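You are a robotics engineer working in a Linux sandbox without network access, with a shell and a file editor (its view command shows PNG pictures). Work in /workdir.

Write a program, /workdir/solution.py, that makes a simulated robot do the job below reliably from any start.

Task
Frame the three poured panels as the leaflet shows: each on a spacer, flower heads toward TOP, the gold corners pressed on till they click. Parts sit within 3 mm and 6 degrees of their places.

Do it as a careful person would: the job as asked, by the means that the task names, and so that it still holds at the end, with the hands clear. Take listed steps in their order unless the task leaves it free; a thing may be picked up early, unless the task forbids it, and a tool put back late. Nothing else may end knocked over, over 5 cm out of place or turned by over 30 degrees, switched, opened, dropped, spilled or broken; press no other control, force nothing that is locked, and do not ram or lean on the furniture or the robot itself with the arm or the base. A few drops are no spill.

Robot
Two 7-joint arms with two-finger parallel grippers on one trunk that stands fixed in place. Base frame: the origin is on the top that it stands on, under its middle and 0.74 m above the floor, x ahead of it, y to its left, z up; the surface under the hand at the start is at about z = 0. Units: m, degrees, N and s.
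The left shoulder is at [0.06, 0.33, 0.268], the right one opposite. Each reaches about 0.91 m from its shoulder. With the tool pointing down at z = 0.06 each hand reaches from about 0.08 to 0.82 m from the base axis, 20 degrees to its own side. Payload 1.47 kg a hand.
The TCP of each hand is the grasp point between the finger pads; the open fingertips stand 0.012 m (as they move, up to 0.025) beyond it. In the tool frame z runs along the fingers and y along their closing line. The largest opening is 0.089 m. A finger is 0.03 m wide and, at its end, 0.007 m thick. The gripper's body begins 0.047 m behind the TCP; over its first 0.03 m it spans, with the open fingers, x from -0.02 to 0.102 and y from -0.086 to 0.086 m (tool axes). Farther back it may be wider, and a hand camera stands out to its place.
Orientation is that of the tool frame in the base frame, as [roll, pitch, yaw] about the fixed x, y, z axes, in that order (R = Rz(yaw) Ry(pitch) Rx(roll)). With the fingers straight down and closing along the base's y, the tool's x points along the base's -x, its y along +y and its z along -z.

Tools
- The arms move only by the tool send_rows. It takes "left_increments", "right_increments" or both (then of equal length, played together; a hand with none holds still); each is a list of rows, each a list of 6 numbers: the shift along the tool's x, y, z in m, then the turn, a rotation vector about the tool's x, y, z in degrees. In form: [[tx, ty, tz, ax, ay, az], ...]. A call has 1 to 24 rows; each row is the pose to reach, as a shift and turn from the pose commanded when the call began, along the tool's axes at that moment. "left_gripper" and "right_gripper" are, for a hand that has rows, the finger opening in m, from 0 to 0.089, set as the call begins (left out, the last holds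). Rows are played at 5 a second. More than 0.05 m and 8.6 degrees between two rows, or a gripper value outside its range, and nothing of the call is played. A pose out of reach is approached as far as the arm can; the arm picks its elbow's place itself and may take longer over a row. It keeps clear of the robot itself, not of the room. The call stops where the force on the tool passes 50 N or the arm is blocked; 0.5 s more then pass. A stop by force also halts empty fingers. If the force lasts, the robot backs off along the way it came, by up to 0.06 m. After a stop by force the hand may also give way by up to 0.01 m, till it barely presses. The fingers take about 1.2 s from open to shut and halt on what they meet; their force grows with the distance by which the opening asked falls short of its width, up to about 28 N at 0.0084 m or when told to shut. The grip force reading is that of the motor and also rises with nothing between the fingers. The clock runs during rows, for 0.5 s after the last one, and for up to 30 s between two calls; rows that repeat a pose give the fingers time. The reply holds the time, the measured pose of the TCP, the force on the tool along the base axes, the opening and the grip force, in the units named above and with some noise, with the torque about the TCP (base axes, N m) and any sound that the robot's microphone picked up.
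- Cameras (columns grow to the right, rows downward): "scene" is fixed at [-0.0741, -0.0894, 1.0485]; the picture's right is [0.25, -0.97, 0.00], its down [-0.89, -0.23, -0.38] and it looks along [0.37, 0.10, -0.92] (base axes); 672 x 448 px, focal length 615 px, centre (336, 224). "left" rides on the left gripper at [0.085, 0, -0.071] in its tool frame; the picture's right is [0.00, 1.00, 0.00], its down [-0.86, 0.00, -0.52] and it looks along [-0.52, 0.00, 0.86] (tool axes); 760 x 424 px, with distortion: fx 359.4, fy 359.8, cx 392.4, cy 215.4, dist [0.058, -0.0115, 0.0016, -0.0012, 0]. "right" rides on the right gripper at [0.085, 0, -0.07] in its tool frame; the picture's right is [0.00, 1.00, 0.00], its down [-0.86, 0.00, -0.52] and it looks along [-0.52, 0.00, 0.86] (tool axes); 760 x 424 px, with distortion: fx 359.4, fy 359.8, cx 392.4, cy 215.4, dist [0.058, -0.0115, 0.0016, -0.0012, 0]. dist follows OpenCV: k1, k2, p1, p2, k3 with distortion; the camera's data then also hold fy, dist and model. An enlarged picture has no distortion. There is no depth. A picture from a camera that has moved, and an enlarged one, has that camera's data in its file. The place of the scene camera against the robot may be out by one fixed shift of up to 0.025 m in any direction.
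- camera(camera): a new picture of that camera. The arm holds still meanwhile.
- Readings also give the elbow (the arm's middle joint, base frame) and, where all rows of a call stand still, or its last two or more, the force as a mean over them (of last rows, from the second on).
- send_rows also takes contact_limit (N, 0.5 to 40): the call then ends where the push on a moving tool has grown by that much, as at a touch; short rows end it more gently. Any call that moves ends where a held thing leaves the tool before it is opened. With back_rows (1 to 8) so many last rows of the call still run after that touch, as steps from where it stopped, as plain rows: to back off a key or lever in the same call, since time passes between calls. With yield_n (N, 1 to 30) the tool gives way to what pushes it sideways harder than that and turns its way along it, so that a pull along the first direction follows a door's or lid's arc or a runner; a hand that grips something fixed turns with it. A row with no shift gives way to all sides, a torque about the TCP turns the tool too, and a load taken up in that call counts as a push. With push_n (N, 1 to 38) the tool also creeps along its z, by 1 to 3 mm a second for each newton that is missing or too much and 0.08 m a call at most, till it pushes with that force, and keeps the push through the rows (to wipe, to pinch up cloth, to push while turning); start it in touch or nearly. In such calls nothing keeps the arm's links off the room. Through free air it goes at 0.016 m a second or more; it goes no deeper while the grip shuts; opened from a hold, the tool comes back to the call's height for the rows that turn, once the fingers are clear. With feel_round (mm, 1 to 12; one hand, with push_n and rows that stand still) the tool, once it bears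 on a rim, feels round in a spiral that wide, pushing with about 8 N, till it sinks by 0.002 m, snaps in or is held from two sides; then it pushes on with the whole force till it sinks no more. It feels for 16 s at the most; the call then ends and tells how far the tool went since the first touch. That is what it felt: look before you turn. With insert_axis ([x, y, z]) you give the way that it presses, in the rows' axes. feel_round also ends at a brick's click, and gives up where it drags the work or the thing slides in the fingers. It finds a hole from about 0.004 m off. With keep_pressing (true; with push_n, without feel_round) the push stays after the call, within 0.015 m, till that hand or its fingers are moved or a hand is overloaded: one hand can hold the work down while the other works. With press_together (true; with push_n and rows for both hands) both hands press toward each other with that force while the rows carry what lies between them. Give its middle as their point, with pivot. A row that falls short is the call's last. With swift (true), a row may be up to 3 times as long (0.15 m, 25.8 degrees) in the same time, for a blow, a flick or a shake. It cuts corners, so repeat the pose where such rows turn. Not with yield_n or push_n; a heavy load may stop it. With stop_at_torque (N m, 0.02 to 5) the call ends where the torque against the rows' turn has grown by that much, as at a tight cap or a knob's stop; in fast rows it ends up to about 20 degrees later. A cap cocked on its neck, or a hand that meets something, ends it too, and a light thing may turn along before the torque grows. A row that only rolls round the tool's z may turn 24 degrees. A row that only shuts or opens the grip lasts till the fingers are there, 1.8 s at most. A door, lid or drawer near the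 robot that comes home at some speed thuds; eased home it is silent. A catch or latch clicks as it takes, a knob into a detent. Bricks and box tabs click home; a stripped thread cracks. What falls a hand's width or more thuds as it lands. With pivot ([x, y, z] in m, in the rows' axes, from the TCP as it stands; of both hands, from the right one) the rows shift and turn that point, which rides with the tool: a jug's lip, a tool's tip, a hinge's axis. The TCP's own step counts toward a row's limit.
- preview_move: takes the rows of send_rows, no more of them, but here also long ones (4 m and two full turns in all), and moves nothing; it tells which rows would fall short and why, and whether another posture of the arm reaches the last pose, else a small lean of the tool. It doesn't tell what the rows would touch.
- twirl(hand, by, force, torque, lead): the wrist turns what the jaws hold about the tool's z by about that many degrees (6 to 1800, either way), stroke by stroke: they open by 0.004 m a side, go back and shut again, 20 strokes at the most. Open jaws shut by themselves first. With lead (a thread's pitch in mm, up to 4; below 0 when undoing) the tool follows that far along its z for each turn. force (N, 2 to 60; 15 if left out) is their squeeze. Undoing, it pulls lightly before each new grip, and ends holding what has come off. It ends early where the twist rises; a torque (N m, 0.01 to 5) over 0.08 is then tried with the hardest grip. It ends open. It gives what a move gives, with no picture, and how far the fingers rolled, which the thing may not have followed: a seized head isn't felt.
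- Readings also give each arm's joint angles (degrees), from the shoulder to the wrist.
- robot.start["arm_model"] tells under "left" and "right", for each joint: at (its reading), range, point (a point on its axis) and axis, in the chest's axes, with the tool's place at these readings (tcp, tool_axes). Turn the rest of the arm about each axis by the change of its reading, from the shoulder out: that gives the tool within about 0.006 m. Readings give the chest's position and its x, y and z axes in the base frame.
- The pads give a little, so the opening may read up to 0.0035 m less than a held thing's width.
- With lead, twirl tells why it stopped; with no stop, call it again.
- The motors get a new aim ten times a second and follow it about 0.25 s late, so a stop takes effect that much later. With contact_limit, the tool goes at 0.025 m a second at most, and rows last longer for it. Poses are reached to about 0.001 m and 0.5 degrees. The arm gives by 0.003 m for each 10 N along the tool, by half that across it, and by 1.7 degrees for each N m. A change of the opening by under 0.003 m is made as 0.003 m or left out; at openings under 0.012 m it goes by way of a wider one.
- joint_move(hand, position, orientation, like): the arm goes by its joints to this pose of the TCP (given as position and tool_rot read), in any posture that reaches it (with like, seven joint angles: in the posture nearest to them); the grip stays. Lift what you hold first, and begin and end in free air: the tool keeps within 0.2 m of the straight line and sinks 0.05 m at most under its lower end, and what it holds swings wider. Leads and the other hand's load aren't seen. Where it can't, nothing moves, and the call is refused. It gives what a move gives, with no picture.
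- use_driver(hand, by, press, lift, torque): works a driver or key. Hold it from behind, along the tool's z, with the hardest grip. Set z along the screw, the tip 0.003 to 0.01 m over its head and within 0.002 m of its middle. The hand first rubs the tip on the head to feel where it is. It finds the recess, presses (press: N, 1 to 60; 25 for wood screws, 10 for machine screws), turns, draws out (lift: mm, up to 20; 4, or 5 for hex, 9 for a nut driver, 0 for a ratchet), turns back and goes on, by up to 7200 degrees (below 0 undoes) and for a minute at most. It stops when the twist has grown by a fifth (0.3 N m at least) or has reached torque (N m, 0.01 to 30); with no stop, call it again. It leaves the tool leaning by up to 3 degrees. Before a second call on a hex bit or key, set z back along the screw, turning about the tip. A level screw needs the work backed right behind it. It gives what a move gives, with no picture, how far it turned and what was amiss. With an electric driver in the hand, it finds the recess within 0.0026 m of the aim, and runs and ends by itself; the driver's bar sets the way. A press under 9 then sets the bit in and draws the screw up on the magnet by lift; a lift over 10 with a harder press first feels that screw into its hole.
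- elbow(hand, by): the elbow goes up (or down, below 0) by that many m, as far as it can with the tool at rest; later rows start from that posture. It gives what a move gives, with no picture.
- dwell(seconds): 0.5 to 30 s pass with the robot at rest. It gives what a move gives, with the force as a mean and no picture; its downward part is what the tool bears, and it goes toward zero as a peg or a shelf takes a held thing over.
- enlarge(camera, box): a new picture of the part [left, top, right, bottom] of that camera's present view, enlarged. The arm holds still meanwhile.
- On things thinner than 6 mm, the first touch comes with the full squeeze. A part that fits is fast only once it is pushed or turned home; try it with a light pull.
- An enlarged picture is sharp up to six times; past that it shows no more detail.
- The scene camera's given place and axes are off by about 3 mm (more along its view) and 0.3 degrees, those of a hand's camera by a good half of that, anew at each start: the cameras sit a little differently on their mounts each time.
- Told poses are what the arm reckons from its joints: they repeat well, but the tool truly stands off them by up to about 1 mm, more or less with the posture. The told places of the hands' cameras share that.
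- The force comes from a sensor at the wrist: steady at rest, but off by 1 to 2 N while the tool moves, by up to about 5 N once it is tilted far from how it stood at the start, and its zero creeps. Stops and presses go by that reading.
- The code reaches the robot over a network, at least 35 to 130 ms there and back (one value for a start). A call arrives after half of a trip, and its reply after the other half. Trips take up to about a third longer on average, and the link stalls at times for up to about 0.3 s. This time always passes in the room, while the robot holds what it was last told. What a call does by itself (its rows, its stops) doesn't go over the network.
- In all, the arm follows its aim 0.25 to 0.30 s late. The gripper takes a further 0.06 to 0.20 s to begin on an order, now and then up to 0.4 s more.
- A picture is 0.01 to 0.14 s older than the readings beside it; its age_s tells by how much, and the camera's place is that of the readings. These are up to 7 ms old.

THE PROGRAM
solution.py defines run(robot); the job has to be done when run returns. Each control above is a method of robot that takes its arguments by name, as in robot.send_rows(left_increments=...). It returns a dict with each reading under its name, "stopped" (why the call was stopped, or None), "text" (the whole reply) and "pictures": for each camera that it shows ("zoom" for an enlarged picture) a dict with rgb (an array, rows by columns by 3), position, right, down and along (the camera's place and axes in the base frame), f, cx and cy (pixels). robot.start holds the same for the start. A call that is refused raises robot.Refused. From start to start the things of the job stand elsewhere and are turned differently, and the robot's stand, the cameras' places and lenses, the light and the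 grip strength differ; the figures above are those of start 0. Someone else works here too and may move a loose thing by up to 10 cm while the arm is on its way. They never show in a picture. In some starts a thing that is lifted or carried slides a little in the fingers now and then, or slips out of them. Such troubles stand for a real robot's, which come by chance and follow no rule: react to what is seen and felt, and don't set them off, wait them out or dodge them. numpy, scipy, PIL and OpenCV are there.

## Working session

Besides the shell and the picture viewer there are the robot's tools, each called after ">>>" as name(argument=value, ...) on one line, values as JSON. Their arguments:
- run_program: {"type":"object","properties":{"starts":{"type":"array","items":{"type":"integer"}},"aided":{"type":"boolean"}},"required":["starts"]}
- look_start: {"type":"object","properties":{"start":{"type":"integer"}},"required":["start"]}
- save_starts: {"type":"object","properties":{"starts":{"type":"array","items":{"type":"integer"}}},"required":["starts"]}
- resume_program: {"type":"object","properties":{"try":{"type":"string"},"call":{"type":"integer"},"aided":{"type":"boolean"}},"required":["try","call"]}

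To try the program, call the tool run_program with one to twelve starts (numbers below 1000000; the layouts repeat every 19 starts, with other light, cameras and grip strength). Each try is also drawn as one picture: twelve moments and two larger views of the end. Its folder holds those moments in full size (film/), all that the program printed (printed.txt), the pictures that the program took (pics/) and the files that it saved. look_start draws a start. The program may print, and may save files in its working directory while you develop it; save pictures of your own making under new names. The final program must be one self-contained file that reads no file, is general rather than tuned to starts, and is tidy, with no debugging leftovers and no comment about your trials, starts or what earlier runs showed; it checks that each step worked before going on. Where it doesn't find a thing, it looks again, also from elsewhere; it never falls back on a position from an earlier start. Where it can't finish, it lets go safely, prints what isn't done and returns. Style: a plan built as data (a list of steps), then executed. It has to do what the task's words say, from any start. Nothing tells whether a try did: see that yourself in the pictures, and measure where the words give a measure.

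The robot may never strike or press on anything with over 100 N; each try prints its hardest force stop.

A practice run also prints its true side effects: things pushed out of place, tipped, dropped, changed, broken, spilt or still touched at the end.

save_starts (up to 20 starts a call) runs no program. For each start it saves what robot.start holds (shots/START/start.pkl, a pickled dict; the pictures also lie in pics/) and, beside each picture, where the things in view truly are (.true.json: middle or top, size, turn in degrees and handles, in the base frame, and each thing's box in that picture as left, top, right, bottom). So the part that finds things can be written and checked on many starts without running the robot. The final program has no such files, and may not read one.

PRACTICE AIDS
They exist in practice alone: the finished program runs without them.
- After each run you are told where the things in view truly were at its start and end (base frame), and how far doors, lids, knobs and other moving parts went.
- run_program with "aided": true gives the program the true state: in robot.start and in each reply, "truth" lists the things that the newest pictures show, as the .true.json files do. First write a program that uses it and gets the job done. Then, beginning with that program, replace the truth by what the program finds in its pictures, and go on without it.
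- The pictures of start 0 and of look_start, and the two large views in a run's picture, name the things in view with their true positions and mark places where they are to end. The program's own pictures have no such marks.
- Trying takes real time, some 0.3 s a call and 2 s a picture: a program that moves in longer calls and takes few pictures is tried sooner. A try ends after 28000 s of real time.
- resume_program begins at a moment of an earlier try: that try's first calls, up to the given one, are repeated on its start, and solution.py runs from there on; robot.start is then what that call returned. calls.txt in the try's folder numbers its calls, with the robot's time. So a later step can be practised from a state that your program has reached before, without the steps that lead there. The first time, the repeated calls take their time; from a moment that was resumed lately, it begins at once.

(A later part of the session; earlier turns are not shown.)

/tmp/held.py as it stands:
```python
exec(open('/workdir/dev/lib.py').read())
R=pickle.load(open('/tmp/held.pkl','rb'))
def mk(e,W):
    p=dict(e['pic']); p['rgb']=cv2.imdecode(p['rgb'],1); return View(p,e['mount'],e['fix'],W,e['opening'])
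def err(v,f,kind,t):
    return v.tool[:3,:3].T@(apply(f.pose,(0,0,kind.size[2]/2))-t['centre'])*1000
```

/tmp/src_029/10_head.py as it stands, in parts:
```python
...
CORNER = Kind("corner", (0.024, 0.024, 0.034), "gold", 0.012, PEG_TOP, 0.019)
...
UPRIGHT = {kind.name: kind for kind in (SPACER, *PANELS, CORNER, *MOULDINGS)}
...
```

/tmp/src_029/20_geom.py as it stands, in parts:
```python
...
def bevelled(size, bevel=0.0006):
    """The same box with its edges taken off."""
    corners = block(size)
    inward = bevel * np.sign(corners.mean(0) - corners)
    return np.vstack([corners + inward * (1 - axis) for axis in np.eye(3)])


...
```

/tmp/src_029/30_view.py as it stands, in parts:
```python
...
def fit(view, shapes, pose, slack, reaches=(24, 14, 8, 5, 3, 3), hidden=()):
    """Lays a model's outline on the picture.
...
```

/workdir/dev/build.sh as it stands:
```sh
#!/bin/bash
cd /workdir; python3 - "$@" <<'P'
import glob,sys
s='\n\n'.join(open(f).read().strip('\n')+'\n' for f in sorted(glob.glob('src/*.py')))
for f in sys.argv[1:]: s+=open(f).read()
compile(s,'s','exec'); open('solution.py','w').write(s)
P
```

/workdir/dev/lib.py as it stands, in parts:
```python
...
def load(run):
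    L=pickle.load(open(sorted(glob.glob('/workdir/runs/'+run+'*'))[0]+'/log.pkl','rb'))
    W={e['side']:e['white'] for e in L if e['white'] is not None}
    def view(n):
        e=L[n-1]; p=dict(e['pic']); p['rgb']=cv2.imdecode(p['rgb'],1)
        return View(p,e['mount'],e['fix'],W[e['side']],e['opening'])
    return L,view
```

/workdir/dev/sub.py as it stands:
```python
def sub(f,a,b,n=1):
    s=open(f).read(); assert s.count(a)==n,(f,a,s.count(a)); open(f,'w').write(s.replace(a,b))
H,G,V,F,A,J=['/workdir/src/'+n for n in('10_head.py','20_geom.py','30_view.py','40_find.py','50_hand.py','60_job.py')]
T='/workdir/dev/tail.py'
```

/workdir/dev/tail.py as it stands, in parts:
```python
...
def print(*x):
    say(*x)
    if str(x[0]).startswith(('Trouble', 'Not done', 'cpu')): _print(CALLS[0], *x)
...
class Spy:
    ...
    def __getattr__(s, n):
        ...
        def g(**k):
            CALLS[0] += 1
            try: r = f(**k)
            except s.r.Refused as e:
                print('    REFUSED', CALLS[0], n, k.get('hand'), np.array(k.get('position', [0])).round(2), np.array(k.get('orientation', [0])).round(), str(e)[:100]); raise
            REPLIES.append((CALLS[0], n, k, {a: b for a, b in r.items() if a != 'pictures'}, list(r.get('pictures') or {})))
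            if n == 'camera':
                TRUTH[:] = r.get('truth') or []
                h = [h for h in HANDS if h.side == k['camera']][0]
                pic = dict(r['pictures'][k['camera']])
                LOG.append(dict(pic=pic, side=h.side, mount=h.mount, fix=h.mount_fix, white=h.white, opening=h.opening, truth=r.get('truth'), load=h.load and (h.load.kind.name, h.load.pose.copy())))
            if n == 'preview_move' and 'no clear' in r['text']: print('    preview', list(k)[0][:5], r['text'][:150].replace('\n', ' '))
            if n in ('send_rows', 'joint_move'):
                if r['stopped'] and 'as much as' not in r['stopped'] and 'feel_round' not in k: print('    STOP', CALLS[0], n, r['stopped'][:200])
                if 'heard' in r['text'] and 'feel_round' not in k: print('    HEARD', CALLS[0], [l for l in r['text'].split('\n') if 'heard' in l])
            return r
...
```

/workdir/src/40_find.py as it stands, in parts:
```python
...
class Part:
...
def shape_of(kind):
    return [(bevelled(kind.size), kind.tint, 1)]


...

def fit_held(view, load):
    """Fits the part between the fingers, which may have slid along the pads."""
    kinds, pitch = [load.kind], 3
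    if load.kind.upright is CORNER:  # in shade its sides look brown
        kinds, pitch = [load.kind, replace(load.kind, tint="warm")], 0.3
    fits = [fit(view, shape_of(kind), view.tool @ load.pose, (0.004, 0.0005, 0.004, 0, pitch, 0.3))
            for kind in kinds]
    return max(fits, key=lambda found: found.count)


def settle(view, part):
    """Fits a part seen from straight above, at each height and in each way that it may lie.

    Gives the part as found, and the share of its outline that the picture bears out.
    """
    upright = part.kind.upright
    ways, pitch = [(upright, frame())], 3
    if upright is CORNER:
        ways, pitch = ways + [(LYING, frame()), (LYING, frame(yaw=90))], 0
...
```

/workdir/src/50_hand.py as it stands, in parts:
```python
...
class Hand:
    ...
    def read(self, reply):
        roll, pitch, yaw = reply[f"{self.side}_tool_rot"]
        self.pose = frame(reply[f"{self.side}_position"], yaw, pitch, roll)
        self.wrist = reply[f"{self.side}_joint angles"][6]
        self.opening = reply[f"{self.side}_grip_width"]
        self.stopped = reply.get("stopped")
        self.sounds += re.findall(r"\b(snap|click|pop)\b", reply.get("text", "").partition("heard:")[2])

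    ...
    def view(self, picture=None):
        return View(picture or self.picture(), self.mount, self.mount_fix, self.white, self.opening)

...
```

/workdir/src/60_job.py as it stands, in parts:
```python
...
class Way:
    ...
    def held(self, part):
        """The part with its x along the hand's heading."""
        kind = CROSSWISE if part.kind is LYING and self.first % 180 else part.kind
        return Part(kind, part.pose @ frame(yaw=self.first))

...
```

```bash
cd /workdir; cat > /tmp/e.py <<'P'
exec(open('/workdir/dev/sub.py').read())
s=open(F).read()
a=s.index('def fit_held(');b=s.index('def settle(')
s=s[:a]+'''def fit_held(view, load):
    """Fits the part between the fingers, which may have slid along the pads."""
    kind = load.kind
    looks, pitch = [shape_of(kind)], 3
    if kind.upright is CORNER:  # in shade its sides look brown
        looks, pitch = looks + [shape_of(replace(kind, tint="warm"))], 0.3
    elif kind in PANELS:  # its end may look grey, so that only the face shows
        face = bevelled((*kind.size[:2], 0.002)) + (0, 0, kind.size[2] - 0.002)
        looks += [[(face, kind.tint, 1)]]
    slack = (0.004, 0.0005, 0.004, 0, pitch, 0.3)
    return max((fit(view, shapes, view.tool @ load.pose, slack) for shapes in looks),
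               key=lambda found: found.share)


'''+s[b:]
open(F,'w').write(s)
sub(T,"if n == 'preview_move' and 'no clear' in r['text']: print('    preview', list(k)[0][:5], r['text'][:150].replace('\\n', ' '))","if n == 'preview_move' and 'no clear' in r['text']: print('    preview', r['text'][:95].replace('\\n', ' '))")
P
python3 /tmp/e.py; cat > /tmp/t2.py <<'P'
exec(open('/tmp/held.py').read())
import collections
O=collections.defaultdict(list)
for r,n,e,W,t in R:
    name,pose=e['load']
    v=mk(e,W); k=UPRIGHT[name]; f=fit_held(v,Part(k,pose)); O[name].append(np.r_[err(v,f,k,t),f.share])
for key,a in O.items():
    a=np.array(a); print(key,len(a),'x pct',np.percentile(a[:,0],[0,5,25,50,75,95,100]).round(1),'y',np.percentile(a[:,1],[0,50,100]).round(1),'z',np.percentile(a[:,2],[0,50,100]).round(1),'share',np.percentile(a[:,3],[0,5,50]).round(2))
P
python3 /tmp/t2.py; dev/build.sh dev/tail.py; cp -r src /tmp/src_031
```

```text
spacer 111 x pct [-2.4 -1.  -0.3  0.   0.5  1.1  1.9] y [-1.9  0.2  1.5] z [-0.8  0.1  2. ] share [0.88 0.93 0.98]
blue panel 36 x pct [-2.1 -0.8 -0.2  0.1  0.3  0.7  1. ] y [-1.   0.1  1.3] z [-0.7 -0.   0.7] share [0.8  0.81 0.91]
teal panel 37 x pct [-3.  -2.  -0.7 -0.1  0.4  0.6  0.9] y [-0.9  0.4  1.4] z [-0.7 -0.2  1.1] share [0.59 0.62 0.75]
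purple panel 35 x pct [-0.7 -0.6 -0.3  0.   0.4  1.   1.3] y [-0.5  0.2  1.2] z [-0.9 -0.1  0.5] share [0.75 0.79 0.88]
corner 140 x pct [-2.2 -1.2 -0.7 -0.2  0.2  0.7  1.1] y [-1.5  0.2  1.4] z [-1.2 -0.   1.2] share [0.73 0.87 1.  ]
long moulding 70 x pct [-1.3 -0.9 -0.6 -0.   0.4  1.   1.8] y [-1.5  0.1  2.3] z [-2.2 -0.1  6.1] share [0.82 0.84 0.93]
short moulding 65 x pct [-1.4 -1.1 -0.8 -0.3  0.2  0.8  1. ] y [-2.  -0.2  1.7] z [-1.1  0.2  1.3] share [0.9  0.92 0.99]
```

>>> run_program(starts=[132,151,98,84,85,86,87,89,90,91,92,112], aided=true)

```text
start 132: the program ran to its end; ended at 1156 s after 785 calls; force stops 0; side effects: none; picture: runs/031_start132/film.png
truly, at the start (base frame, m): backing board middle [0.299, -0.271, 0.012], turned 9.0 degrees; spacer block middle [0.207, -0.487, 0.011], turned -103.0 degrees; blue canvas panel middle [0.317, -0.688, 0.012], turned -103.0 degrees; spacer block middle [0.188, -0.57, 0.011], turned -103.0 degrees; teal canvas panel middle [0.356, -0.522, 0.012], turned -103.0 degrees; spacer block middle [0.181, -0.616, 0.011], turned -103.0 degrees; purple canvas panel middle [0.336, -0.605, 0.012], turned -103.0 degrees; long moulding middle [0.327, 0.123, 0.016], turned 177.0 degrees; long moulding middle [0.324, 0.075, 0.016], turned 177.0 degrees; short moulding middle [0.322, 0.027, 0.016], turned 177.0 degrees; short moulding middle [0.319, -0.021, 0.016], turned 177.0 degrees; corner block middle [0.202, -0.041, 0.016], turned 74.0 degrees; corner block middle [0.286, -0.072, 0.021], turned -93.0 degrees; corner block middle [0.434, 0.015, 0.016], turned 80.0 degrees; corner block middle [0.389, -0.079, 0.016], turned -179.0 degrees; triptych leaflet middle [0.586, -0.2, 0.133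], turned -92.0 degrees
truly, at the end (base frame, m): backing board middle [0.301, -0.272, 0.012], turned 9.0 degrees; blue canvas panel middle [0.23, -0.283, 0.028], turned 9.0 degrees; teal canvas panel middle [0.301, -0.271, 0.028], turned 9.0 degrees; purple canvas panel middle [0.37, -0.261, 0.028], turned 9.0 degrees; long moulding middle [0.316, -0.366, 0.024], turned 9.0 degrees; long moulding middle [0.287, -0.178, 0.024], turned 9.0 degrees; short moulding middle [0.179, -0.291, 0.024], turned 99.0 degrees; short moulding middle [0.423, -0.253, 0.024], turned -81.0 degrees; corner block middle [0.409, -0.159, 0.029], turned 99.0 degrees; corner block middle [0.438, -0.347, 0.029], turned -171.0 degrees; panel tray middle [0.27, -0.589, 0.006], turned -103.0 degrees; yellow t-shirt middle [0.265, 0.305, 0.022], its own corners (two of the hem, then the upper outer ends) [[0.315, 0.329, 0.003], [0.261, 0.299, 0.002], [0.232, 0.367, 0.001], [0.309, 0.19, 0.001]], the middle of its top edge [0.22, 0.27, 0.002], 22% lying open
81 Trouble: the spacer slipped out of the fingers.
785 cpu 30 calls 785 pics 76

start 151: the program ran to its end; ended at 3189 s after 2033 calls; force stops 0; side effects: none; picture: runs/031_start151/film.png
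truly, at the start (base frame, m): backing board middle [0.299, -0.272, 0.012], turned 9.0 degrees; spacer block middle [0.207, -0.487, 0.011], turned -103.0 degrees; blue canvas panel middle [0.317, -0.688, 0.012], turned -103.0 degrees; spacer block middle [0.187, -0.57, 0.011], turned -103.0 degrees; teal canvas panel middle [0.356, -0.523, 0.012], turned -103.0 degrees; spacer block middle [0.18, -0.617, 0.011], turned -103.0 degrees; purple canvas panel middle [0.336, -0.605, 0.012], turned -103.0 degrees; long moulding middle [0.327, 0.123, 0.016], turned 177.0 degrees; long moulding middle [0.324, 0.075, 0.016], turned 177.0 degrees; short moulding middle [0.322, 0.027, 0.016], turned 177.0 degrees; short moulding middle [0.319, -0.021, 0.016], turned 177.0 degrees; corner block middle [0.202, -0.041, 0.016], turned 74.0 degrees; corner block middle [0.286, -0.072, 0.021], turned -93.0 degrees; corner block middle [0.434, 0.015, 0.016], turned 80.0 degrees; corner block middle [0.389, -0.08, 0.016], turned -179.0 degrees; triptych leaflet middle [0.586, -0.2, 0.133], turned -92.0 degrees
truly, at the end (base frame, m): backing board middle [0.299, -0.273, 0.012], turned 9.0 degrees; blue canvas panel middle [0.229, -0.284, 0.028], turned 9.0 degrees; teal canvas panel middle [0.299, -0.273, 0.028], turned 9.0 degrees; purple canvas panel middle [0.368, -0.261, 0.028], turned 9.0 degrees; long moulding middle [0.314, -0.366, 0.024], turned 10.0 degrees; long moulding middle [0.284, -0.178, 0.024], turned 9.0 degrees; short moulding middle [0.177, -0.293, 0.024], turned 99.0 degrees; short moulding middle [0.421, -0.253, 0.024], turned -81.0 degrees; corner block middle [0.192, -0.386, 0.029], turned 99.0 degrees; corner block middle [0.406, -0.159, 0.029], turned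 99.0 degrees; corner block middle [0.436, -0.347, 0.029], turned -171.0 degrees; panel tray middle [0.27, -0.589, 0.006], turned -103.0 degrees; yellow t-shirt middle [0.265, 0.305, 0.022], its own corners (two of the hem, then the upper outer ends) [[0.316, 0.328, 0.003], [0.261, 0.299, 0.002], [0.233, 0.367, 0.001], [0.309, 0.19, 0.001]], the middle of its top edge [0.22, 0.27, 0.002], 22% lying open
785 Trouble: the short moulding doesn't sit in its place.
937 Trouble: the short moulding can't be got ready.
1079 Trouble: the short moulding can't be got ready.
1226 Trouble: the short moulding can't be got ready.
1359 Trouble: the short moulding can't be got ready.
1497 Trouble: the short moulding can't be got ready.
1631 Trouble: the short moulding can't be got ready.
1775 Trouble: the short moulding can't be got ready.
1893 Trouble: the short moulding can't be got ready.
2029 Trouble: the short moulding can't be got ready.
2033 Not done: the short moulding at (0.1235, 0) on the board.
2033 cpu 158 calls 2033 pics 274

start 98: the program ran to its end; ended at 1071 s after 747 calls; force stops 0; side effects: none; picture: runs/031_start98/film.png
truly, at the start (base frame, m): backing board middle [0.332, -0.002, 0.012], turned -9.0 degrees; spacer block middle [0.244, -0.206, 0.011], turned -93.0 degrees; blue canvas panel middle [0.387, -0.384, 0.012], turned -93.0 degrees; spacer block middle [0.238, -0.267, 0.011], turned -94.0 degrees; teal canvas panel middle [0.397, -0.215, 0.012], turned -93.0 degrees; purple canvas panel middle [0.392, -0.3, 0.012], turned -93.0 degrees; long moulding middle [0.322, 0.398, 0.016], turned 179.0 degrees; long moulding middle [0.321, 0.35, 0.016], turned 179.0 degrees; short moulding middle [0.32, 0.302, 0.016],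 turned 179.0 degrees; short moulding middle [0.319, 0.254, 0.016], turned 179.0 degrees; corner block middle [0.22, 0.193, 0.016], turned -170.0 degrees; corner block middle [0.305, 0.2, 0.016], turned 115.0 degrees; corner block middle [0.347, 0.201, 0.021], turned -91.0 degrees; corner block middle [0.407, 0.199, 0.021], turned -91.0 degrees; triptych leaflet middle [0.599, 0.015, 0.133], turned -90.0 degrees; moulding tray middle [0.32, 0.298, 0.006], turned -91.0 degrees
truly, at the end (base frame, m): backing board middle [0.332, -0.003, 0.012], turned -9.0 degrees; blue canvas panel middle [0.263, 0.009, 0.028], turned -9.0 degrees; teal canvas panel middle [0.331, -0.003, 0.028], turned -9.0 degrees; purple canvas panel middle [0.401, -0.015, 0.028], turned -9.0 degrees; long moulding middle [0.317, -0.097, 0.024], turned -9.0 degrees; long moulding middle [0.347, 0.091, 0.024], turned 171.0 degrees; short moulding middle [0.21, 0.016, 0.024], turned 81.0 degrees; short moulding middle [0.454, -0.023, 0.024], turned 81.0 degrees; corner block middle [0.469, 0.072, 0.029], turned 81.0 degrees; corner block middle [0.439, -0.116, 0.029], turned 171.0 degrees; corner block middle [0.195, -0.078, 0.029], turned 171.0 degrees; corner block middle [0.225, 0.11, 0.029], turned -99.0 degrees; yellow t-shirt middle [0.265, 0.605, 0.022], its own corners (two of the hem, then the upper outer ends) [[0.315, 0.629, 0.003], [0.261, 0.599, 0.002], [0.232, 0.667, 0.001], [0.309, 0.49, 0.001]], the middle of its top edge [0.219, 0.57, 0.002], 22% lying open; moulding tray middle [0.32, 0.298, 0.006], turned -91.0 degrees; panel tray middle [0.324, -0.296, 0.006], turned -93.0 degrees
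213 Trouble: the teal panel isn't held as it should be.
747 cpu 26 calls 747 pics 74

start 84: the program ran to its end; ended at 1579 s after 1054 calls; force stops 0; side effects: none; picture: runs/031_start84/film.png
truly, at the start (base frame, m): backing board middle [0.232, 0.013, 0.012], turned -85.0 degrees; spacer block middle [0.238, -0.217, 0.011], turned -93.0 degrees; blue canvas panel middle [0.384, -0.393, 0.012], turned -93.0 degrees; spacer block middle [0.234, -0.302, 0.011], turned -93.0 degrees; teal canvas panel middle [0.391, -0.224, 0.012], turned -93.0 degrees; spacer block middle [0.231, -0.387, 0.011], turned -93.0 degrees; purple canvas panel middle [0.387, -0.309, 0.012], turned -93.0 degrees; long moulding middle [0.312, 0.425, 0.016], turned -180.0 degrees; long moulding middle [0.312, 0.377, 0.016], turned -180.0 degrees; short moulding middle [0.312, 0.329, 0.016], turned -180.0 degrees; short moulding middle [0.312, 0.281, 0.016], turned -180.0 degrees; corner block middle [0.203, 0.232, 0.016], turned 42.0 degrees; corner block middle [0.392, 0.21, 0.016], turned -88.0 degrees; corner block middle [0.423, 0.254, 0.016], turned 25.0 degrees; corner block middle [0.486, 0.278, 0.012], turned 111.0 degrees; triptych leaflet middle [0.599, 0.015, 0.133], turned -90.0 degrees
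truly, at the end (base frame, m): backing board middle [0.227, 0.01, 0.012], turned -86.0 degrees; blue canvas panel middle [0.221, 0.08, 0.028], turned -86.0 degrees; teal canvas panel middle [0.227, 0.011, 0.028], turned -86.0 degrees; purple canvas panel middle [0.233, -0.059, 0.028], turned -86.0 degrees; long moulding middle [0.132, 0.003, 0.024], turned 95.0 degrees; long moulding middle [0.321, 0.017, 0.024], turned 94.0 degrees; short moulding middle [0.237, -0.113, 0.024], turned -176.0 degrees; short moulding middle [0.217, 0.133, 0.024], turned -176.0 degrees; corner block middle [0.331, -0.106, 0.029], turned -86.0 degrees; corner block middle [0.123, 0.126, 0.029], turned 94.0 degrees; corner block middle [0.312, 0.141, 0.029], turned 4.0 degrees; corner block middle [0.141, -0.12, 0.029], turned -86.0 degrees; yellow t-shirt middle [0.265, 0.605, 0.022], its own corners (two of the hem, then the upper outer ends) [[0.315, 0.629, 0.003], [0.261, 0.599, 0.002], [0.232, 0.667, 0.001], [0.309, 0.49, 0.001]], the middle of its top edge [0.219, 0.57, 0.002], 22% lying open; moulding tray middle [0.312, 0.325, 0.006], turned -90.0 degrees; panel tray middle [0.319, -0.306, 0.006], turned -93.0 degrees
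80 Trouble: the spacer slipped out of the fingers.
139 Trouble: the spacer slipped out of the fingers.
193 Trouble: the fingers missed the spacer.
240 Trouble: the spacer slipped out of the fingers.
1054 cpu 47 calls 1054 pics 107

start 85: the program ran to its end; ended at 1564 s after 1090 calls; force stops 0; side effects: none; picture: runs/031_start85/film.png
truly, at the start (base frame, m): backing board middle [0.307, 0.067, 0.012], turned -88.0 degrees; spacer block middle [0.232, -0.16, 0.011], turned -90.0 degrees; blue canvas panel middle [0.385, -0.33, 0.012], turned -90.0 degrees; spacer block middle [0.232, -0.245, 0.011], turned -90.0 degrees; teal canvas panel middle [0.385, -0.16, 0.012], turned -90.0 degrees; spacer block middle [0.232, -0.33, 0.011], turned -90.0 degrees; purple canvas panel middle [0.385, -0.245, 0.012], turned -90.0 degrees; long moulding middle [0.312, 0.475, 0.016], turned -180.0 degrees; long moulding middle [0.312, 0.427, 0.016], turned -180.0 degrees; short moulding middle [0.312, 0.379, 0.016], turned 180.0 degrees; short moulding middle [0.312, 0.331, 0.016], turned 180.0 degrees; corner block middle [0.197, 0.263, 0.016], turned -80.0 degrees; corner block middle [0.203, 0.311, 0.016], turned 17.0 degrees; corner block middle [0.465, 0.311, 0.012], turned 90.0 degrees; corner block middle [0.423, 0.287, 0.016], turned 88.0 degrees; triptych leaflet middle [0.592, 0.039, 0.133], turned -92.0 degrees
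truly, at the end (base frame, m): backing board middle [0.305, 0.068, 0.012], turned -88.0 degrees; blue canvas panel middle [0.303, 0.137, 0.028], turned -88.0 degrees; teal canvas panel middle [0.305, 0.069, 0.028], turned -88.0 degrees; purple canvas panel middle [0.308, -0.002, 0.028], turned -88.0 degrees; long moulding middle [0.21, 0.064, 0.024], turned 92.0 degrees; long moulding middle [0.4, 0.071, 0.024], turned 92.0 degrees; short moulding middle [0.301, 0.191, 0.024], turned -178.0 degrees; short moulding middle [0.309, -0.056, 0.024], turned -178.0 degrees; corner block middle [0.405, -0.052, 0.029], turned 92.0 degrees; corner block middle [0.215, -0.059, 0.029], turned 2.0 degrees; corner block middle [0.396, 0.194, 0.029], turned 2.0 degrees; corner block middle [0.206, 0.188, 0.029], turned 2.0 degrees; yellow t-shirt middle [0.265, 0.655, 0.022], its own corners (two of the hem, then the upper outer ends) [[0.316, 0.678, 0.003], [0.261, 0.649, 0.002], [0.233, 0.717, 0.001], [0.309, 0.54, 0.001]], the middle of its top edge [0.22, 0.62, 0.002], 22% lying open; moulding tray middle [0.312, 0.375, 0.006], turned -90.0 degrees; panel tray middle [0.317, -0.245, 0.006], turned -90.0 degrees
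89 Trouble: the spacer slipped out of the fingers.
816 Trouble: the short moulding slipped out of the fingers.
1090 cpu 40 calls 1090 pics 98

start 86: the program ran to its end; ended at 1200 s after 766 calls; force stops 0; side effects: none; picture: runs/031_start86/film.png
truly, at the start (base frame, m): backing board middle [0.304, -0.076, 0.012], turned -83.0 degrees; spacer block middle [0.197, -0.31, 0.011], turned -92.0 degrees; blue canvas panel middle [0.343, -0.487, 0.012], turned -92.0 degrees; spacer block middle [0.194, -0.395, 0.011], turned -92.0 degrees; teal canvas panel middle [0.35, -0.317, 0.012], turned -92.0 degrees; spacer block middle [0.203, -0.471, 0.011], turned 114.0 degrees; purple canvas panel middle [0.347, -0.402, 0.012], turned -92.0 degrees; long moulding middle [0.312, 0.325, 0.016], turned -180.0 degrees; long moulding middle [0.312, 0.277, 0.016], turned -180.0 degrees; short moulding middle [0.312, 0.229, 0.016], turned -180.0 degrees; short moulding middle [0.312, 0.181, 0.016], turned -180.0 degrees; corner block middle [0.209, 0.107, 0.016], turned 175.0 degrees; corner block middle [0.477, 0.171, 0.012], turned 44.0 degrees; corner block middle [0.486, 0.1, 0.012], turned -100.0 degrees; corner block middle [0.425, 0.235, 0.016], turned 15.0 degrees; triptych leaflet middle [0.582, -0.2, 0.133], turned -88.0 degrees
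truly, at the end (base frame, m): backing board middle [0.304, -0.076, 0.012], turned -83.0 degrees; blue canvas panel middle [0.295, -0.007, 0.028], turned -83.0 degrees; teal canvas panel middle [0.304, -0.075, 0.028], turned -83.0 degrees; purple canvas panel middle [0.313, -0.146, 0.028], turned -84.0 degrees; long moulding middle [0.398, -0.064, 0.024], turned -84.0 degrees; long moulding middle [0.21, -0.087, 0.024], turned 97.0 degrees; short moulding middle [0.29, 0.047, 0.024], turned -173.0 degrees; short moulding middle [0.318, -0.198, 0.024], turned -173.0 degrees; corner block middle [0.195, 0.035, 0.029], turned -173.0 degrees; corner block middle [0.224, -0.21, 0.029], turned -83.0 degrees; corner block middle [0.413, -0.187, 0.029], turned 97.0 degrees; corner block middle [0.384, 0.058, 0.029], turned 97.0 degrees; yellow t-shirt middle [0.265, 0.505, 0.022], its own corners (two of the hem, then the upper outer ends) [[0.315, 0.529, 0.003], [0.261, 0.499, 0.002], [0.232, 0.567, 0.001], [0.309, 0.39, 0.001]], the middle of its top edge [0.219, 0.47, 0.002], 22% lying open; panel tray middle [0.279, -0.399, 0.006], turned -92.0 degrees
766 cpu 23 calls 766 pics 70

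start 87: the program ran to its end; ended at 1440 s after 960 calls; force stops 0; side effects: none; picture: runs/031_start87/film.png
truly, at the start (base frame, m): backing board middle [0.303, 0.027, 0.012], turned -89.0 degrees; spacer block middle [0.245, -0.198, 0.011], turned -97.0 degrees; blue canvas panel middle [0.375, -0.386, 0.012], turned -97.0 degrees; spacer block middle [0.234, -0.282, 0.011], turned -97.0 degrees; teal canvas panel middle [0.397, -0.218, 0.012], turned -97.0 degrees; spacer block middle [0.237, -0.34, 0.011], turned -92.0 degrees; purple canvas panel middle [0.386, -0.302, 0.012], turned -97.0 degrees; long moulding middle [0.312, 0.425, 0.016], turned 180.0 degrees; long moulding middle [0.312, 0.377, 0.016], turned 180.0 degrees; short moulding middle [0.312, 0.329, 0.016], turned 180.0 degrees; short moulding middle [0.312, 0.281, 0.016], turned -180.0 degrees; corner block middle [0.199, 0.251, 0.016], turned 110.0 degrees; corner block middle [0.413, 0.232, 0.016], turned 178.0 degrees; corner block middle [0.373, 0.232, 0.016], turned 22.0 degrees; corner block middle [0.469, 0.254, 0.012], turned 89.0 degrees; triptych leaflet middle [0.599, 0.015, 0.133], turned -90.0 degrees
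truly, at the end (base frame, m): backing board middle [0.296, 0.028, 0.012], turned -90.0 degrees; blue canvas panel middle [0.296, 0.098, 0.028], turned -91.0 degrees; teal canvas panel middle [0.298, 0.029, 0.028], turned -90.0 degrees; purple canvas panel middle [0.297, -0.042, 0.028], turned -90.0 degrees; long moulding middle [0.201, 0.029, 0.024], turned 90.0 degrees; long moulding middle [0.392, 0.028, 0.024], turned -90.0 degrees; short moulding middle [0.296, -0.096, 0.024], turned 180.0 degrees; short moulding middle [0.296, 0.151, 0.024], turned 180.0 degrees; corner block middle [0.391, -0.095, 0.029], turned 90.0 degrees; corner block middle [0.202, 0.152, 0.029], turned 180.0 degrees; corner block middle [0.392, 0.152, 0.029], turned 0.0 degrees; corner block middle [0.201, -0.095, 0.029], turned 1.0 degrees; yellow t-shirt middle [0.265, 0.605, 0.022], its own corners (two of the hem, then the upper outer ends) [[0.316, 0.628, 0.003], [0.261, 0.599, 0.002], [0.233, 0.667, 0.001], [0.309, 0.49, 0.001]], the middle of its top edge [0.22, 0.57, 0.002], 22% lying open; moulding tray middle [0.312, 0.325, 0.006], turned -90.0 degrees; panel tray middle [0.319, -0.293, 0.006], turned -97.0 degrees
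350 Trouble: the fingers missed the corner.
960 cpu 28 calls 960 pics 83

start 89: the program ran to its end; ended at 1112 s after 702 calls; force stops 0; side effects: none; picture: runs/031_start89/film.png
truly, at the start (base frame, m): backing board middle [0.263, 0.008, 0.012], turned 90.0 degrees; spacer block middle [0.232, -0.21, 0.011], turned -90.0 degrees; blue canvas panel middle [0.385, -0.38, 0.012], turned -90.0 degrees; spacer block middle [0.232, -0.295, 0.011], turned -90.0 degrees; teal canvas panel middle [0.385, -0.21, 0.012], turned -90.0 degrees; spacer block middle [0.232, -0.38, 0.011], turned -90.0 degrees; purple canvas panel middle [0.385, -0.295, 0.012], turned -90.0 degrees; long moulding middle [0.312, 0.425, 0.016], turned -180.0 degrees; long moulding middle [0.312, 0.377, 0.016], turned -180.0 degrees; short moulding middle [0.312, 0.329, 0.016], turned -180.0 degrees; short moulding middle [0.312, 0.281, 0.016], turned -180.0 degrees; corner block middle [0.222, 0.228, 0.021], turned -90.0 degrees; corner block middle [0.282, 0.228, 0.021], turned -90.0 degrees; corner block middle [0.322, 0.234, 0.016], turned 82.0 degrees; corner block middle [0.402, 0.228, 0.021], turned -90.0 degrees; triptych leaflet middle [0.599, 0.015, 0.133], turned -90.0 degrees
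truly, at the end (base frame, m): backing board middle [0.263, 0.008, 0.012], turned 90.0 degrees; blue canvas panel middle [0.263, -0.061, 0.028], turned 90.0 degrees; teal canvas panel middle [0.263, 0.009, 0.028], turned 90.0 degrees; purple canvas panel middle [0.262, 0.08, 0.028], turned 90.0 degrees; long moulding middle [0.357, 0.009, 0.024], turned -90.0 degrees; long moulding middle [0.168, 0.009, 0.024], turned -90.0 degrees; short moulding middle [0.262, 0.132, 0.024], turned -180.0 degrees; short moulding middle [0.262, -0.115, 0.024], turned -180.0 degrees; corner block middle [0.358, 0.132, 0.029], turned 0.0 degrees; corner block middle [0.168, -0.115, 0.029], turned -180.0 degrees; corner block middle [0.168, 0.132, 0.029], turned -180.0 degrees; corner block middle [0.358, -0.115, 0.029], turned -180.0 degrees; yellow t-shirt middle [0.265, 0.605, 0.022], its own corners (two of the hem, then the upper outer ends) [[0.315, 0.629, 0.003], [0.261, 0.599, 0.002], [0.232, 0.667, 0.001], [0.309, 0.49, 0.001]], the middle of its top edge [0.219, 0.57, 0.002], 22% lying open; moulding tray middle [0.312, 0.325, 0.006], turned -90.0 degrees; panel tray middle [0.317, -0.295, 0.006], turned -90.0 degrees
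145 Trouble: the fingers missed the spacer.
702 cpu 27 calls 702 pics 70

start 90: the program ran to its end; ended at 1249 s after 825 calls; force stops 0; side effects: none; picture: runs/031_start90/film.png
truly, at the start (base frame, m): backing board middle [0.269, 0.023, 0.012], turned -79.0 degrees; spacer block middle [0.227, -0.22, 0.011], turned -88.0 degrees; blue canvas panel middle [0.396, -0.382, 0.012], turned -88.0 degrees; spacer block middle [0.226, -0.292, 0.011], turned 62.0 degrees; teal canvas panel middle [0.38, -0.216, 0.012], turned -88.0 degrees; spacer block middle [0.232, -0.39, 0.011], turned -88.0 degrees; purple canvas panel middle [0.383, -0.301, 0.012], turned -88.0 degrees; long moulding middle [0.312, 0.425, 0.016], turned -180.0 degrees; long moulding middle [0.312, 0.377, 0.016], turned -180.0 degrees; short moulding middle [0.312, 0.329, 0.016], turned -180.0 degrees; short moulding middle [0.312, 0.281, 0.016], turned -180.0 degrees; corner block middle [0.37, 0.215, 0.016], turned -15.0 degrees; corner block middle [0.471, 0.196, 0.012], turned -61.0 degrees; corner block middle [0.425, 0.3, 0.016], turned -121.0 degrees; corner block middle [0.487, 0.31, 0.012], turned 178.0 degrees; panel tray middle [0.315, -0.303, 0.006], turned -88.0 degrees
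truly, at the end (base frame, m): backing board middle [0.272, 0.026, 0.012], turned -80.0 degrees; blue canvas panel middle [0.26, 0.096, 0.028], turned -80.0 degrees; teal canvas panel middle [0.273, 0.026, 0.028], turned -79.0 degrees; purple canvas panel middle [0.285, -0.043, 0.028], turned -80.0 degrees; long moulding middle [0.178, 0.009, 0.024], turned 100.0 degrees; long moulding middle [0.365, 0.043, 0.024], turned 100.0 degrees; short moulding middle [0.294, -0.095, 0.024], turned -170.0 degrees; short moulding middle [0.25, 0.148, 0.024], turned -170.0 degrees; corner block middle [0.156, 0.131, 0.029], turned -169.0 degrees; corner block middle [0.2, -0.112, 0.029], turned 10.0 degrees; corner block middle [0.343, 0.164, 0.029], turned 10.0 degrees; corner block middle [0.387, -0.079, 0.029], turned -80.0 degrees; yellow t-shirt middle [0.265, 0.605, 0.022], its own corners (two of the hem, then the upper outer ends) [[0.315, 0.629, 0.003], [0.261, 0.599, 0.002], [0.232, 0.667, 0.001], [0.309, 0.49, 0.001]], the middle of its top edge [0.219, 0.57, 0.002], 22% lying open; moulding tray middle [0.312, 0.325, 0.006], turned -90.0 degrees; panel tray middle [0.315, -0.303, 0.006], turned -88.0 degrees
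825 cpu 23 calls 825 pics 70

start 91: the program ran to its end; ended at 1273 s after 859 calls; force stops 0; side effects: none; picture: runs/031_start91/film.png
truly, at the start (base frame, m): backing board middle [0.323, -0.026, 0.012], turned -1.0 degrees; spacer block middle [0.237, -0.213, 0.011], turned -93.0 degrees; blue canvas panel middle [0.382, -0.39, 0.012], turned -93.0 degrees; spacer block middle [0.233, -0.298, 0.011], turned -93.0 degrees; teal canvas panel middle [0.39, -0.22, 0.012], turned -93.0 degrees; purple canvas panel middle [0.386, -0.305, 0.012], turned -93.0 degrees; long moulding middle [0.312, 0.425, 0.016], turned -180.0 degrees; long moulding middle [0.312, 0.377, 0.016], turned -180.0 degrees; short moulding middle [0.312, 0.329, 0.016], turned -180.0 degrees; short moulding middle [0.312, 0.281, 0.016], turned -180.0 degrees; corner block middle [0.485, 0.311, 0.012], turned -143.0 degrees; corner block middle [0.423, 0.304, 0.016], turned 86.0 degrees; corner block middle [0.304, 0.221, 0.016], turned -131.0 degrees; corner block middle [0.351, 0.213, 0.016], turned -25.0 degrees; moulding tray middle [0.312, 0.325, 0.006], turned -90.0 degrees; triptych leaflet middle [0.594, 0.016, 0.133], turned -89.0 degrees
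truly, at the end (base frame, m): backing board middle [0.322, -0.023, 0.012], turned -1.0 degrees; blue canvas panel middle [0.251, -0.021, 0.028], turned -1.0 degrees; teal canvas panel middle [0.321, -0.023, 0.028], turned -1.0 degrees; purple canvas panel middle [0.391, -0.024, 0.028], turned -1.0 degrees; long moulding middle [0.321, -0.118, 0.024], turned 0.0 degrees; long moulding middle [0.323, 0.072, 0.024], turned 179.0 degrees; short moulding middle [0.445, -0.024, 0.024], turned 89.0 degrees; short moulding middle [0.198, -0.021, 0.024], turned 89.0 degrees; corner block middle [0.446, 0.07, 0.029], turned 179.0 degrees; corner block middle [0.444, -0.12, 0.029], turned -1.0 degrees; corner block middle [0.199, 0.074, 0.029], turned -1.0 degrees; yellow t-shirt middle [0.265, 0.605, 0.022], its own corners (two of the hem, then the upper outer ends) [[0.315, 0.629, 0.003], [0.261, 0.599, 0.002], [0.232, 0.667, 0.001], [0.309, 0.49, 0.001]], the middle of its top edge [0.219, 0.57, 0.002], 22% lying open; moulding tray middle [0.312, 0.325, 0.006], turned -90.0 degrees; panel tray middle [0.318, -0.302, 0.006], turned -93.0 degrees
355 Trouble: the fingers missed the corner.
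859 cpu 27 calls 859 pics 79

start 92: the program ran to its end; ended at 1256 s after 802 calls; force stops 0; side effects: none; picture: runs/031_start92/film.png
truly, at the start (base frame, m): backing board middle [0.257, -0.068, 0.012], turned -171.0 degrees; spacer block middle [0.22, -0.318, 0.011], turned -88.0 degrees; blue canvas panel middle [0.378, -0.483, 0.012], turned -88.0 degrees; spacer block middle [0.223, -0.402, 0.011], turned -88.0 degrees; teal canvas panel middle [0.373, -0.313, 0.012], turned -88.0 degrees; spacer block middle [0.225, -0.487, 0.011], turned -88.0 degrees; purple canvas panel middle [0.376, -0.398, 0.012], turned -88.0 degrees; long moulding middle [0.312, 0.325, 0.016], turned -180.0 degrees; long moulding middle [0.312, 0.277, 0.016], turned -180.0 degrees; short moulding middle [0.312, 0.229, 0.016], turned -180.0 degrees; short moulding middle [0.312, 0.181, 0.016], turned -180.0 degrees; corner block middle [0.38, 0.135, 0.016], turned -94.0 degrees; corner block middle [0.42, 0.2, 0.016], turned 160.0 degrees; corner block middle [0.481, 0.168, 0.012], turned -28.0 degrees; corner block middle [0.287, 0.123, 0.016], turned 165.0 degrees; triptych leaflet middle [0.589, -0.173, 0.133], turned -88.0 degrees
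truly, at the end (base frame, m): backing board middle [0.257, -0.068, 0.012], turned -171.0 degrees; blue canvas panel middle [0.326, -0.059, 0.028], turned -172.0 degrees; teal canvas panel middle [0.258, -0.069, 0.028], turned -172.0 degrees; purple canvas panel middle [0.187, -0.078, 0.028], turned -171.0 degrees; long moulding middle [0.271, -0.163, 0.024], turned 9.0 degrees; long moulding middle [0.243, 0.025, 0.024], turned -171.0 degrees; short moulding middle [0.379, -0.05, 0.024], turned 99.0 degrees; short moulding middle [0.134, -0.087, 0.024], turned 98.0 degrees; corner block middle [0.393, -0.144, 0.029], turned -81.0 degrees; corner block middle [0.12, 0.007, 0.029], turned -81.0 degrees; corner block middle [0.149, -0.181, 0.029], turned -81.0 degrees; corner block middle [0.365, 0.044, 0.029], turned -81.0 degrees; yellow t-shirt middle [0.265, 0.505, 0.022], its own corners (two of the hem, then the upper outer ends) [[0.315, 0.529, 0.003], [0.261, 0.499, 0.002], [0.232, 0.567, 0.001], [0.309, 0.39, 0.001]], the middle of its top edge [0.219, 0.47, 0.002], 22% lying open; panel tray middle [0.308, -0.4, 0.006], turned -88.0 degrees
802 cpu 23 calls 802 pics 71

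start 112: the program ran to its end; ended at 1237 s after 807 calls; force stops 0; side effects: none; picture: runs/031_start112/film.png
truly, at the start (base frame, m): backing board middle [0.309, -0.272, 0.012], turned -92.0 degrees; spacer block middle [0.211, -0.498, 0.011], turned -99.0 degrees; blue canvas panel middle [0.335, -0.69, 0.012], turned -99.0 degrees; spacer block middle [0.197, -0.582, 0.011], turned -99.0 degrees; teal canvas panel middle [0.362, -0.522, 0.012], turned -99.0 degrees; spacer block middle [0.184, -0.666, 0.011], turned -99.0 degrees; purple canvas panel middle [0.348, -0.606, 0.012], turned -99.0 degrees; long moulding middle [0.312, 0.125, 0.016], turned -180.0 degrees; long moulding middle [0.312, 0.077, 0.016], turned -180.0 degrees; short moulding middle [0.312, 0.029, 0.016], turned -180.0 degrees; short moulding middle [0.312, -0.019, 0.016], turned -180.0 degrees; corner block middle [0.289, -0.075, 0.016], turned -99.0 degrees; corner block middle [0.37, -0.09, 0.016], turned -7.0 degrees; corner block middle [0.464, -0.085, 0.012], turned -40.0 degrees; corner block middle [0.48, -0.008, 0.012], turned 174.0 degrees; moulding tray middle [0.312, 0.025, 0.006], turned -90.0 degrees
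truly, at the end (base frame, m): backing board middle [0.308, -0.273, 0.012], turned -92.0 degrees; blue canvas panel middle [0.31, -0.203, 0.028], turned -92.0 degrees; teal canvas panel middle [0.308, -0.272, 0.028], turned -92.0 degrees; purple canvas panel middle [0.305, -0.343, 0.028], turned -91.0 degrees; long moulding middle [0.213, -0.27, 0.024], turned -92.0 degrees; long moulding middle [0.403, -0.276, 0.024], turned 88.0 degrees; short moulding middle [0.304, -0.396, 0.024], turned 178.0 degrees; short moulding middle [0.311, -0.15, 0.024], turned 178.0 degrees; corner block middle [0.216, -0.147, 0.029], turned -2.0 degrees; corner block middle [0.406, -0.152, 0.029], turned 88.0 degrees; corner block middle [0.209, -0.394, 0.029], turned -1.0 degrees; corner block middle [0.399, -0.399, 0.029], turned 88.0 degrees; panel tray middle [0.281, -0.595, 0.006], turned -99.0 degrees; yellow t-shirt middle [0.265, 0.305, 0.022], its own corners (two of the hem, then the upper outer ends) [[0.315, 0.329, 0.003], [0.261, 0.299, 0.002], [0.232, 0.367, 0.001], [0.309, 0.19, 0.001]], the middle of its top edge [0.22, 0.27, 0.002], 22% lying open; triptych leaflet middle [0.576, -0.346, 0.133], turned -91.0 degrees
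112 Trouble: the fingers can't get round the spacer.
807 cpu 29 calls 807 pics 79
```

```bash
cd /workdir; grep -v preview runs/031_start151/log.txt | sed -n '/step 13/,$p' | head -64 | cut -c1-160; echo; grep -v preview runs/031_start98/log.txt | grep -B6 -A3 Trouble | cut -c1-150; echo;  grep -v preview runs/031_start84/log.txt | sed -n '1,/step 1 /p' | cut -c1-170
```

```text
---- call 755 step 13 short moulding
755/74 R way    short moulding 0 180 0 0 0.5
761/75   holes  0.01
761/75 R sight  short moulding [319. -21.   4.] 1.00 err [ 0.1 -0.5] yaw -0 tilt 0 z [0.004, 0.028]
761/75 R way    short moulding 0 180 0 0 0.5
772/76 R hover  short  [-0.4  0.6 -0.1  0.5 -0.1] 87 1.00 err [0.6 0.1] yaw -0 tilt 0
772/76   board  [0.2 0.3 0.1] 19 0.29
773/76 R enter  [-3.   0.4 50.   0.2  3.8  0. ] F [-1. -0. -0.] 
774/76 R enter  [-3.  -0.1 33.   0.1  4.3  0. ] F [-0. -0.  0.] 
775/76 R enter  [-0.9  0.5 33.3  0.1  4.4  0. ] F [-2.  2.  0.] 
776/76 R enter  [ 0.2  0.3 27.9 -0.4  0.7  0.1] F [-1.  3. -0.] 
777/76 R enter  [ 0.3  0.5 25.8  0.  -0.1  0.1] F [-1.  3.  1.] 
778/76 R down   [ 0.6  0.2 10.9] lean 0 F [-0.  1.  0.] 
779/76 R circle [-0.2 -0.5  5.9] lean 0 F [-1.  3.  2.] 
780/76 R circle [-0.1 -0.5  0.5] lean 0 F [-0. -0.  3.] 
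785/77   board  [0. 0. 0.] 0 0.00
785/77   check  short  [ 0.  -0.7  1.6] 54 0.34
Trouble: the short moulding doesn't sit in its place.
826/85   whole  ([42.0, 25.7, 84.5], 45, 0.04) ([-0.8, -1.0, -0.1], 465, 0.44) ([-0.8, -1.0, -0.1], 465, 0.44)
826/85   board  NONE
826/85 L survey [ 0.3  -0.27] 9 sho(424,-253,99)
---- call 826 step 13 short moulding
826/85 R way    short moulding 0 180 0 0 0.8
830/86 R sight  short moulding SIDE [ 421. -255.    4.] 0.84 err [-1.3 -0.9] yaw -0 tilt 0 z [0.012, 0.036]
830/86 R way    short moulding 180 0 0 0 6.3
834/87 R sight  short moulding SIDE [ 423. -256.    4.] 0.86 err [-6.6  2.2] yaw 0 tilt 0 z [0.012, 0.036]
834/87 R way    short moulding 180 0 0 0 6.3
840/87 R drag   [44.44  7.06  0.  ] None
844/87 R way    short moulding 0 0 0 0 1.3
849/88   holes  0.0
849/88 R sight  short moulding [ 420. -254.   13.] 0.67 err [1. 0.] yaw 0 tilt 0 z [0.012, 0.036]
851/89 R sight  short moulding SIDE [ 421. -249.    4.] 0.88 err [-7.1 -1.8] yaw 0 tilt 0 z [0.012, 0.036]
851/89 R way    short moulding 180 0 0 0 6.3
857/89 R drag   [44.42  7.19  0.  ] None
861/89 R way    short moulding 180 0 0.015 0 1.6
866/90 R sight  short moulding SIDE [ 425. -244.   28.] 0.48 err [12.   5.8] yaw 0 tilt 0 z [0.012, 0.036]
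870/91   holes  0.02
870/91 R sight  short moulding [ 421. -256.   14.] 0.68 err [ 3.  -0.1] yaw 0 tilt 0 z [0.012, 0.036]
874/92 R sight  short moulding SIDE [ 421. -250.    4.] 0.87 err [-0.7  1.7] yaw 0 tilt 0 z [0.012, 0.036]
874/92 R way    short moulding 180 0 0 0 6.3
880/92 R drag   [ 8.81 12.14  0.  ] None
881/92 R way    short moulding 0 0 0 0 0.3
886/93   holes  0.04
886/93 R sight  short moulding [ 420. -256.   14.] 0.76 err [4.  0.1] yaw 0 tilt 0 z [0.012, 0.036]
888/94 R sight  short moulding SIDE [ 421. -251.    4.] 0.86 err [-5.3 -1.3] yaw 0 tilt 0 z [0.012, 0.036]
888/94 R way    short moulding 180 0 0 0 6.3
894/94 R drag   [12.16 -8.79  0.  ] None
895/94 R way    short moulding 180 0 0 0 0.3
900/95 R sight  short moulding SIDE [ 422. -252.    4.] 0.83 err [-3.4  1.9] yaw -0 tilt 0 z [0.012, 0.036]
902/96 R sight  short moulding SIDE [ 422. -250.    4.] 0.87 err [-1.5  1.9] yaw 0 tilt 0 z [0.012, 0.036]
902/96 R way    short moulding 180 0 0 0 6.3
908/96 R drag   [12.15 -8.8   0.  ] None
909/96 R way    short moulding 0 0 0.015 0 0.7
914/97 R sight  short moulding SIDE [ 421. -255.    4.] 0.76 err [-1.9 -1.2] yaw 0 tilt 0 z [0.012, 0.036]
916/98 R sight  short moulding SIDE [ 421. -253.    4.] 0.86 err [-3.2 -1.3] yaw 0 tilt 0 z [0.012, 0.036]
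916/98 R way    short moulding 180 0 0 0 6.3
922/98 R drag   [14.81  2.38  0.  ] None
923/98 R way    short moulding 180 0 0 0 0.3
928/99 R sight  short moulding SIDE [ 422. -254.    4.] 0.77 err [-5.5  2.2] yaw 0 tilt 0 z [0.012, 0.036]
930/100 R sight  short moulding SIDE [ 422. -250.    4.] 0.86 err [-1.5  2. ] yaw 0 tilt 0 z [0.012, 0.036]
930/100 R way    short moulding 180 0 0 0 6.3
936/100 R drag   [14.81  2.36  0.  ] None
Trouble: the short moulding can't be got ready.
982/108   whole  ([41.1, 8.1, -85.1], 28, 0.02) ([0.3, 0.2, -0.0], 501, 0.45) ([0.3, 0.2, -0.0], 503, 0.45)

196/25 R press  [ 0.1  0.  -0.2] lean 0 F [-0.  0.  0.] 
---- call 197 step 4 teal panel
197/25 R way    teal panel 0 0 0 0 0.6
202/26 R sight  teal panel [ 396. -215.    4.] 0.68 err [-1.1  0.3] yaw -0 tilt 0 z [0.004, 0.02]
202/26 R way    teal panel 180 180 0 0 0.4
213/27 R hover  teal p [-0.8  0.5 -1.3  0.6  0.1] 85 0.48 err [0.5 0.5] yaw -0 tilt 0
Trouble: the teal panel isn't held as it should be.
220/27 R set    [ 0.1  0.3 -0.1]
265/35   whole  ([-0.4, 0.5, 0.0], 467, 0.84) ([101.4, -211.5, 28.0], 6, 0.05) ([-0.4, 0.5, 0.0], 467, 0.84)
265/35   board  [ 0. -0.  0.] 309 0.97

 49/10 L calib  [-0.2 -0.9  0.7  0.   0.   0. ] [0.95 0.94 0.94]
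 68/13 R calib  [ 0.2 -1.  -1.  -0.1  0.   0. ] [0.96 0.96 0.97]
 68/13 L survey [0.23 0.01] -85 spa(232,-301,176) lon(312,426,0) sho(312,282,0) blu(384,-393,177) spa(228,-387,176) pur(388,-309,177) spa(236,-217,176) corL(200,232,38) c
---- call 68 step 0 spacer
 68/13 R way    spacer 0 180 0.015 0 1.3
 72/14 R sight  spacer [ 238. -217.    4.] 1.00 err [0.5 0.2] yaw 0 tilt 0 z [0.004, 0.018]
 72/14 R way    spacer 0 180 0 0 1.0
    STOP 80 send_rows stopped in row 3 (right hand): the held thing left the tool; the commanded pose is now the measured one
Trouble: the spacer slipped out of the fingers.
117/22   whole  ([-0.0, 0.5, 0.0], 249, 1.0) ([-0.0, 0.5, 0.0], 249, 1.0)
117/22   board  [ 0.  -0.1 -0. ] 344 0.95
117/22 L survey [0.23 0.01] -85 sho(312,330,0) spa(232,-301,176) sho(312,282,0) spa(228,-385,176) pur(388,-309,177) blu(384,-393,177) lon(312,424,0) corL(200,232,38) lon(
---- call 117 step 0 spacer
122/22 R way    spacer 0 180 0.015 0 1.3
127/23 R sight  spacer [ 238. -219.    4.] 1.00 err [0.8 0. ] yaw 0 tilt 0 z [0.004, 0.018]
127/23 R way    spacer 0 180 0 0 1.0
    STOP 139 joint_move stopped (right hand): the held thing left the tool; the commanded pose is now the measured one
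    HEARD 139 ['heard: thud']
Trouble: the spacer slipped out of the fingers.
179/31   whole  ([-0.3, -0.2, -0.0], 250, 1.0) ([-0.3, -0.2, -0.0], 250, 1.0)
179/31   board  [ 0.1 -0.1 -0. ] 334 0.92
179/31 L survey [0.23 0.01] -85 lon(312,426,0) lon(312,378,0) spa(234,-301,176) spa(230,-387,176) blu(384,-393,177) sho(312,328,0) corL(424,254,19) corL(486,278,115) pur(
---- call 179 step 0 spacer
179/31 L way    spacer 180 180 0 0 0.2
181/32 L sight  spacer [254.  94.   4.] 0.00 err [-8.8 -1. ] yaw 0 tilt 26 z [0.012, 0.04]
185/33 L sight  spacer [258.  93.  23.] 0.79 err [ 1.8 -1.4] yaw -0 tilt 26 z [0.012, 0.04]
185/33 L way    spacer 180 180 0 0 0.2
192/33 L grip   0.0
Trouble: the fingers missed the spacer.
232/41   whole  ([0.0, 0.2, 0.1], 251, 1.0) ([0.0, 0.2, 0.1], 251, 1.0)
232/41   board  [ 0.1 -0.1 -0. ] 336 0.93
232/41 L survey [0.23 0.01] -85 lon(312,426,0) sho(312,282,0) spa(232,-301,176) lon(312,376,0) blu(384,-393,177) pur(388,-309,177) corL(200,232,38) spa(230,-385,176) sho(
---- call 232 step 0 spacer
232/41 L way    spacer 180 180 0 0 0.2
234/42 L sight  spacer [257. 102.  22.] 0.80 err [2.6 0. ] yaw -0 tilt 17 z [0.012, 0.035]
234/42 L way    spacer 180 180 0 0 0.2
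    STOP 240 send_rows stopped in row 2 (left hand): the held thing left the tool; the commanded pose is now the measured one
Trouble: the spacer slipped out of the fingers.
279/50   whole  ([0.1, 0.1, 0.0], 249, 1.0) ([0.1, 0.1, 0.0], 249, 1.0)
279/50   board  [ 0.1 -0.1 -0. ] 341 0.95
279/50 L survey [0.23 0.01] -85 sho(312,330,0) spa(232,-301,176) blu(384,-393,177) pur(388,-309,177) spa(228,-385,176) lon(312,424,0) sho(312,282,0) corL(200,232,38) lon(
---- call 279 step 0 spacer
279/50 L way    spacer 180 180 0 0 0.2
281/51 L sight  spacer [253. 114.  12.] 0.99 err [0.1 0.3] yaw 0 tilt 0 z [0.012, 0.026]
281/51 L way    spacer 180 180 0 0 0.2
290/52 L hover  spacer [-1.2 -1.  -0.   0.5  0. ] 115 0.92 err [-0.4  0.6] yaw -0 tilt 1
290/52   board  [ 0.2 -0.1 -0. ] 196 0.70
292/52 L down   [ 0.1 -0.6  9.6] lean 0 F [-0.  0.  1.] 
293/52 L circle [ 1.1 -0.3  9.7] lean 0 F [ 0. -0.  5.] 
294/52 L circle [-0.4  0.6  4.7] lean 0 F [2. 2. 1.] 
295/52 L circle [ 0.6 -0.9  0.7] lean 0 F [1. 2. 6.] 
300/53   board  [ 2.3 -0.8  0. ] 309 0.85
300/53   check  spacer [ 0.1 -0.1 -0.1] 132 0.99
305/53 L press  [-0.3 -0.2  0. ] lean 0 F [-0.  0.  1.] 
---- call 306 step 1 spacer
```

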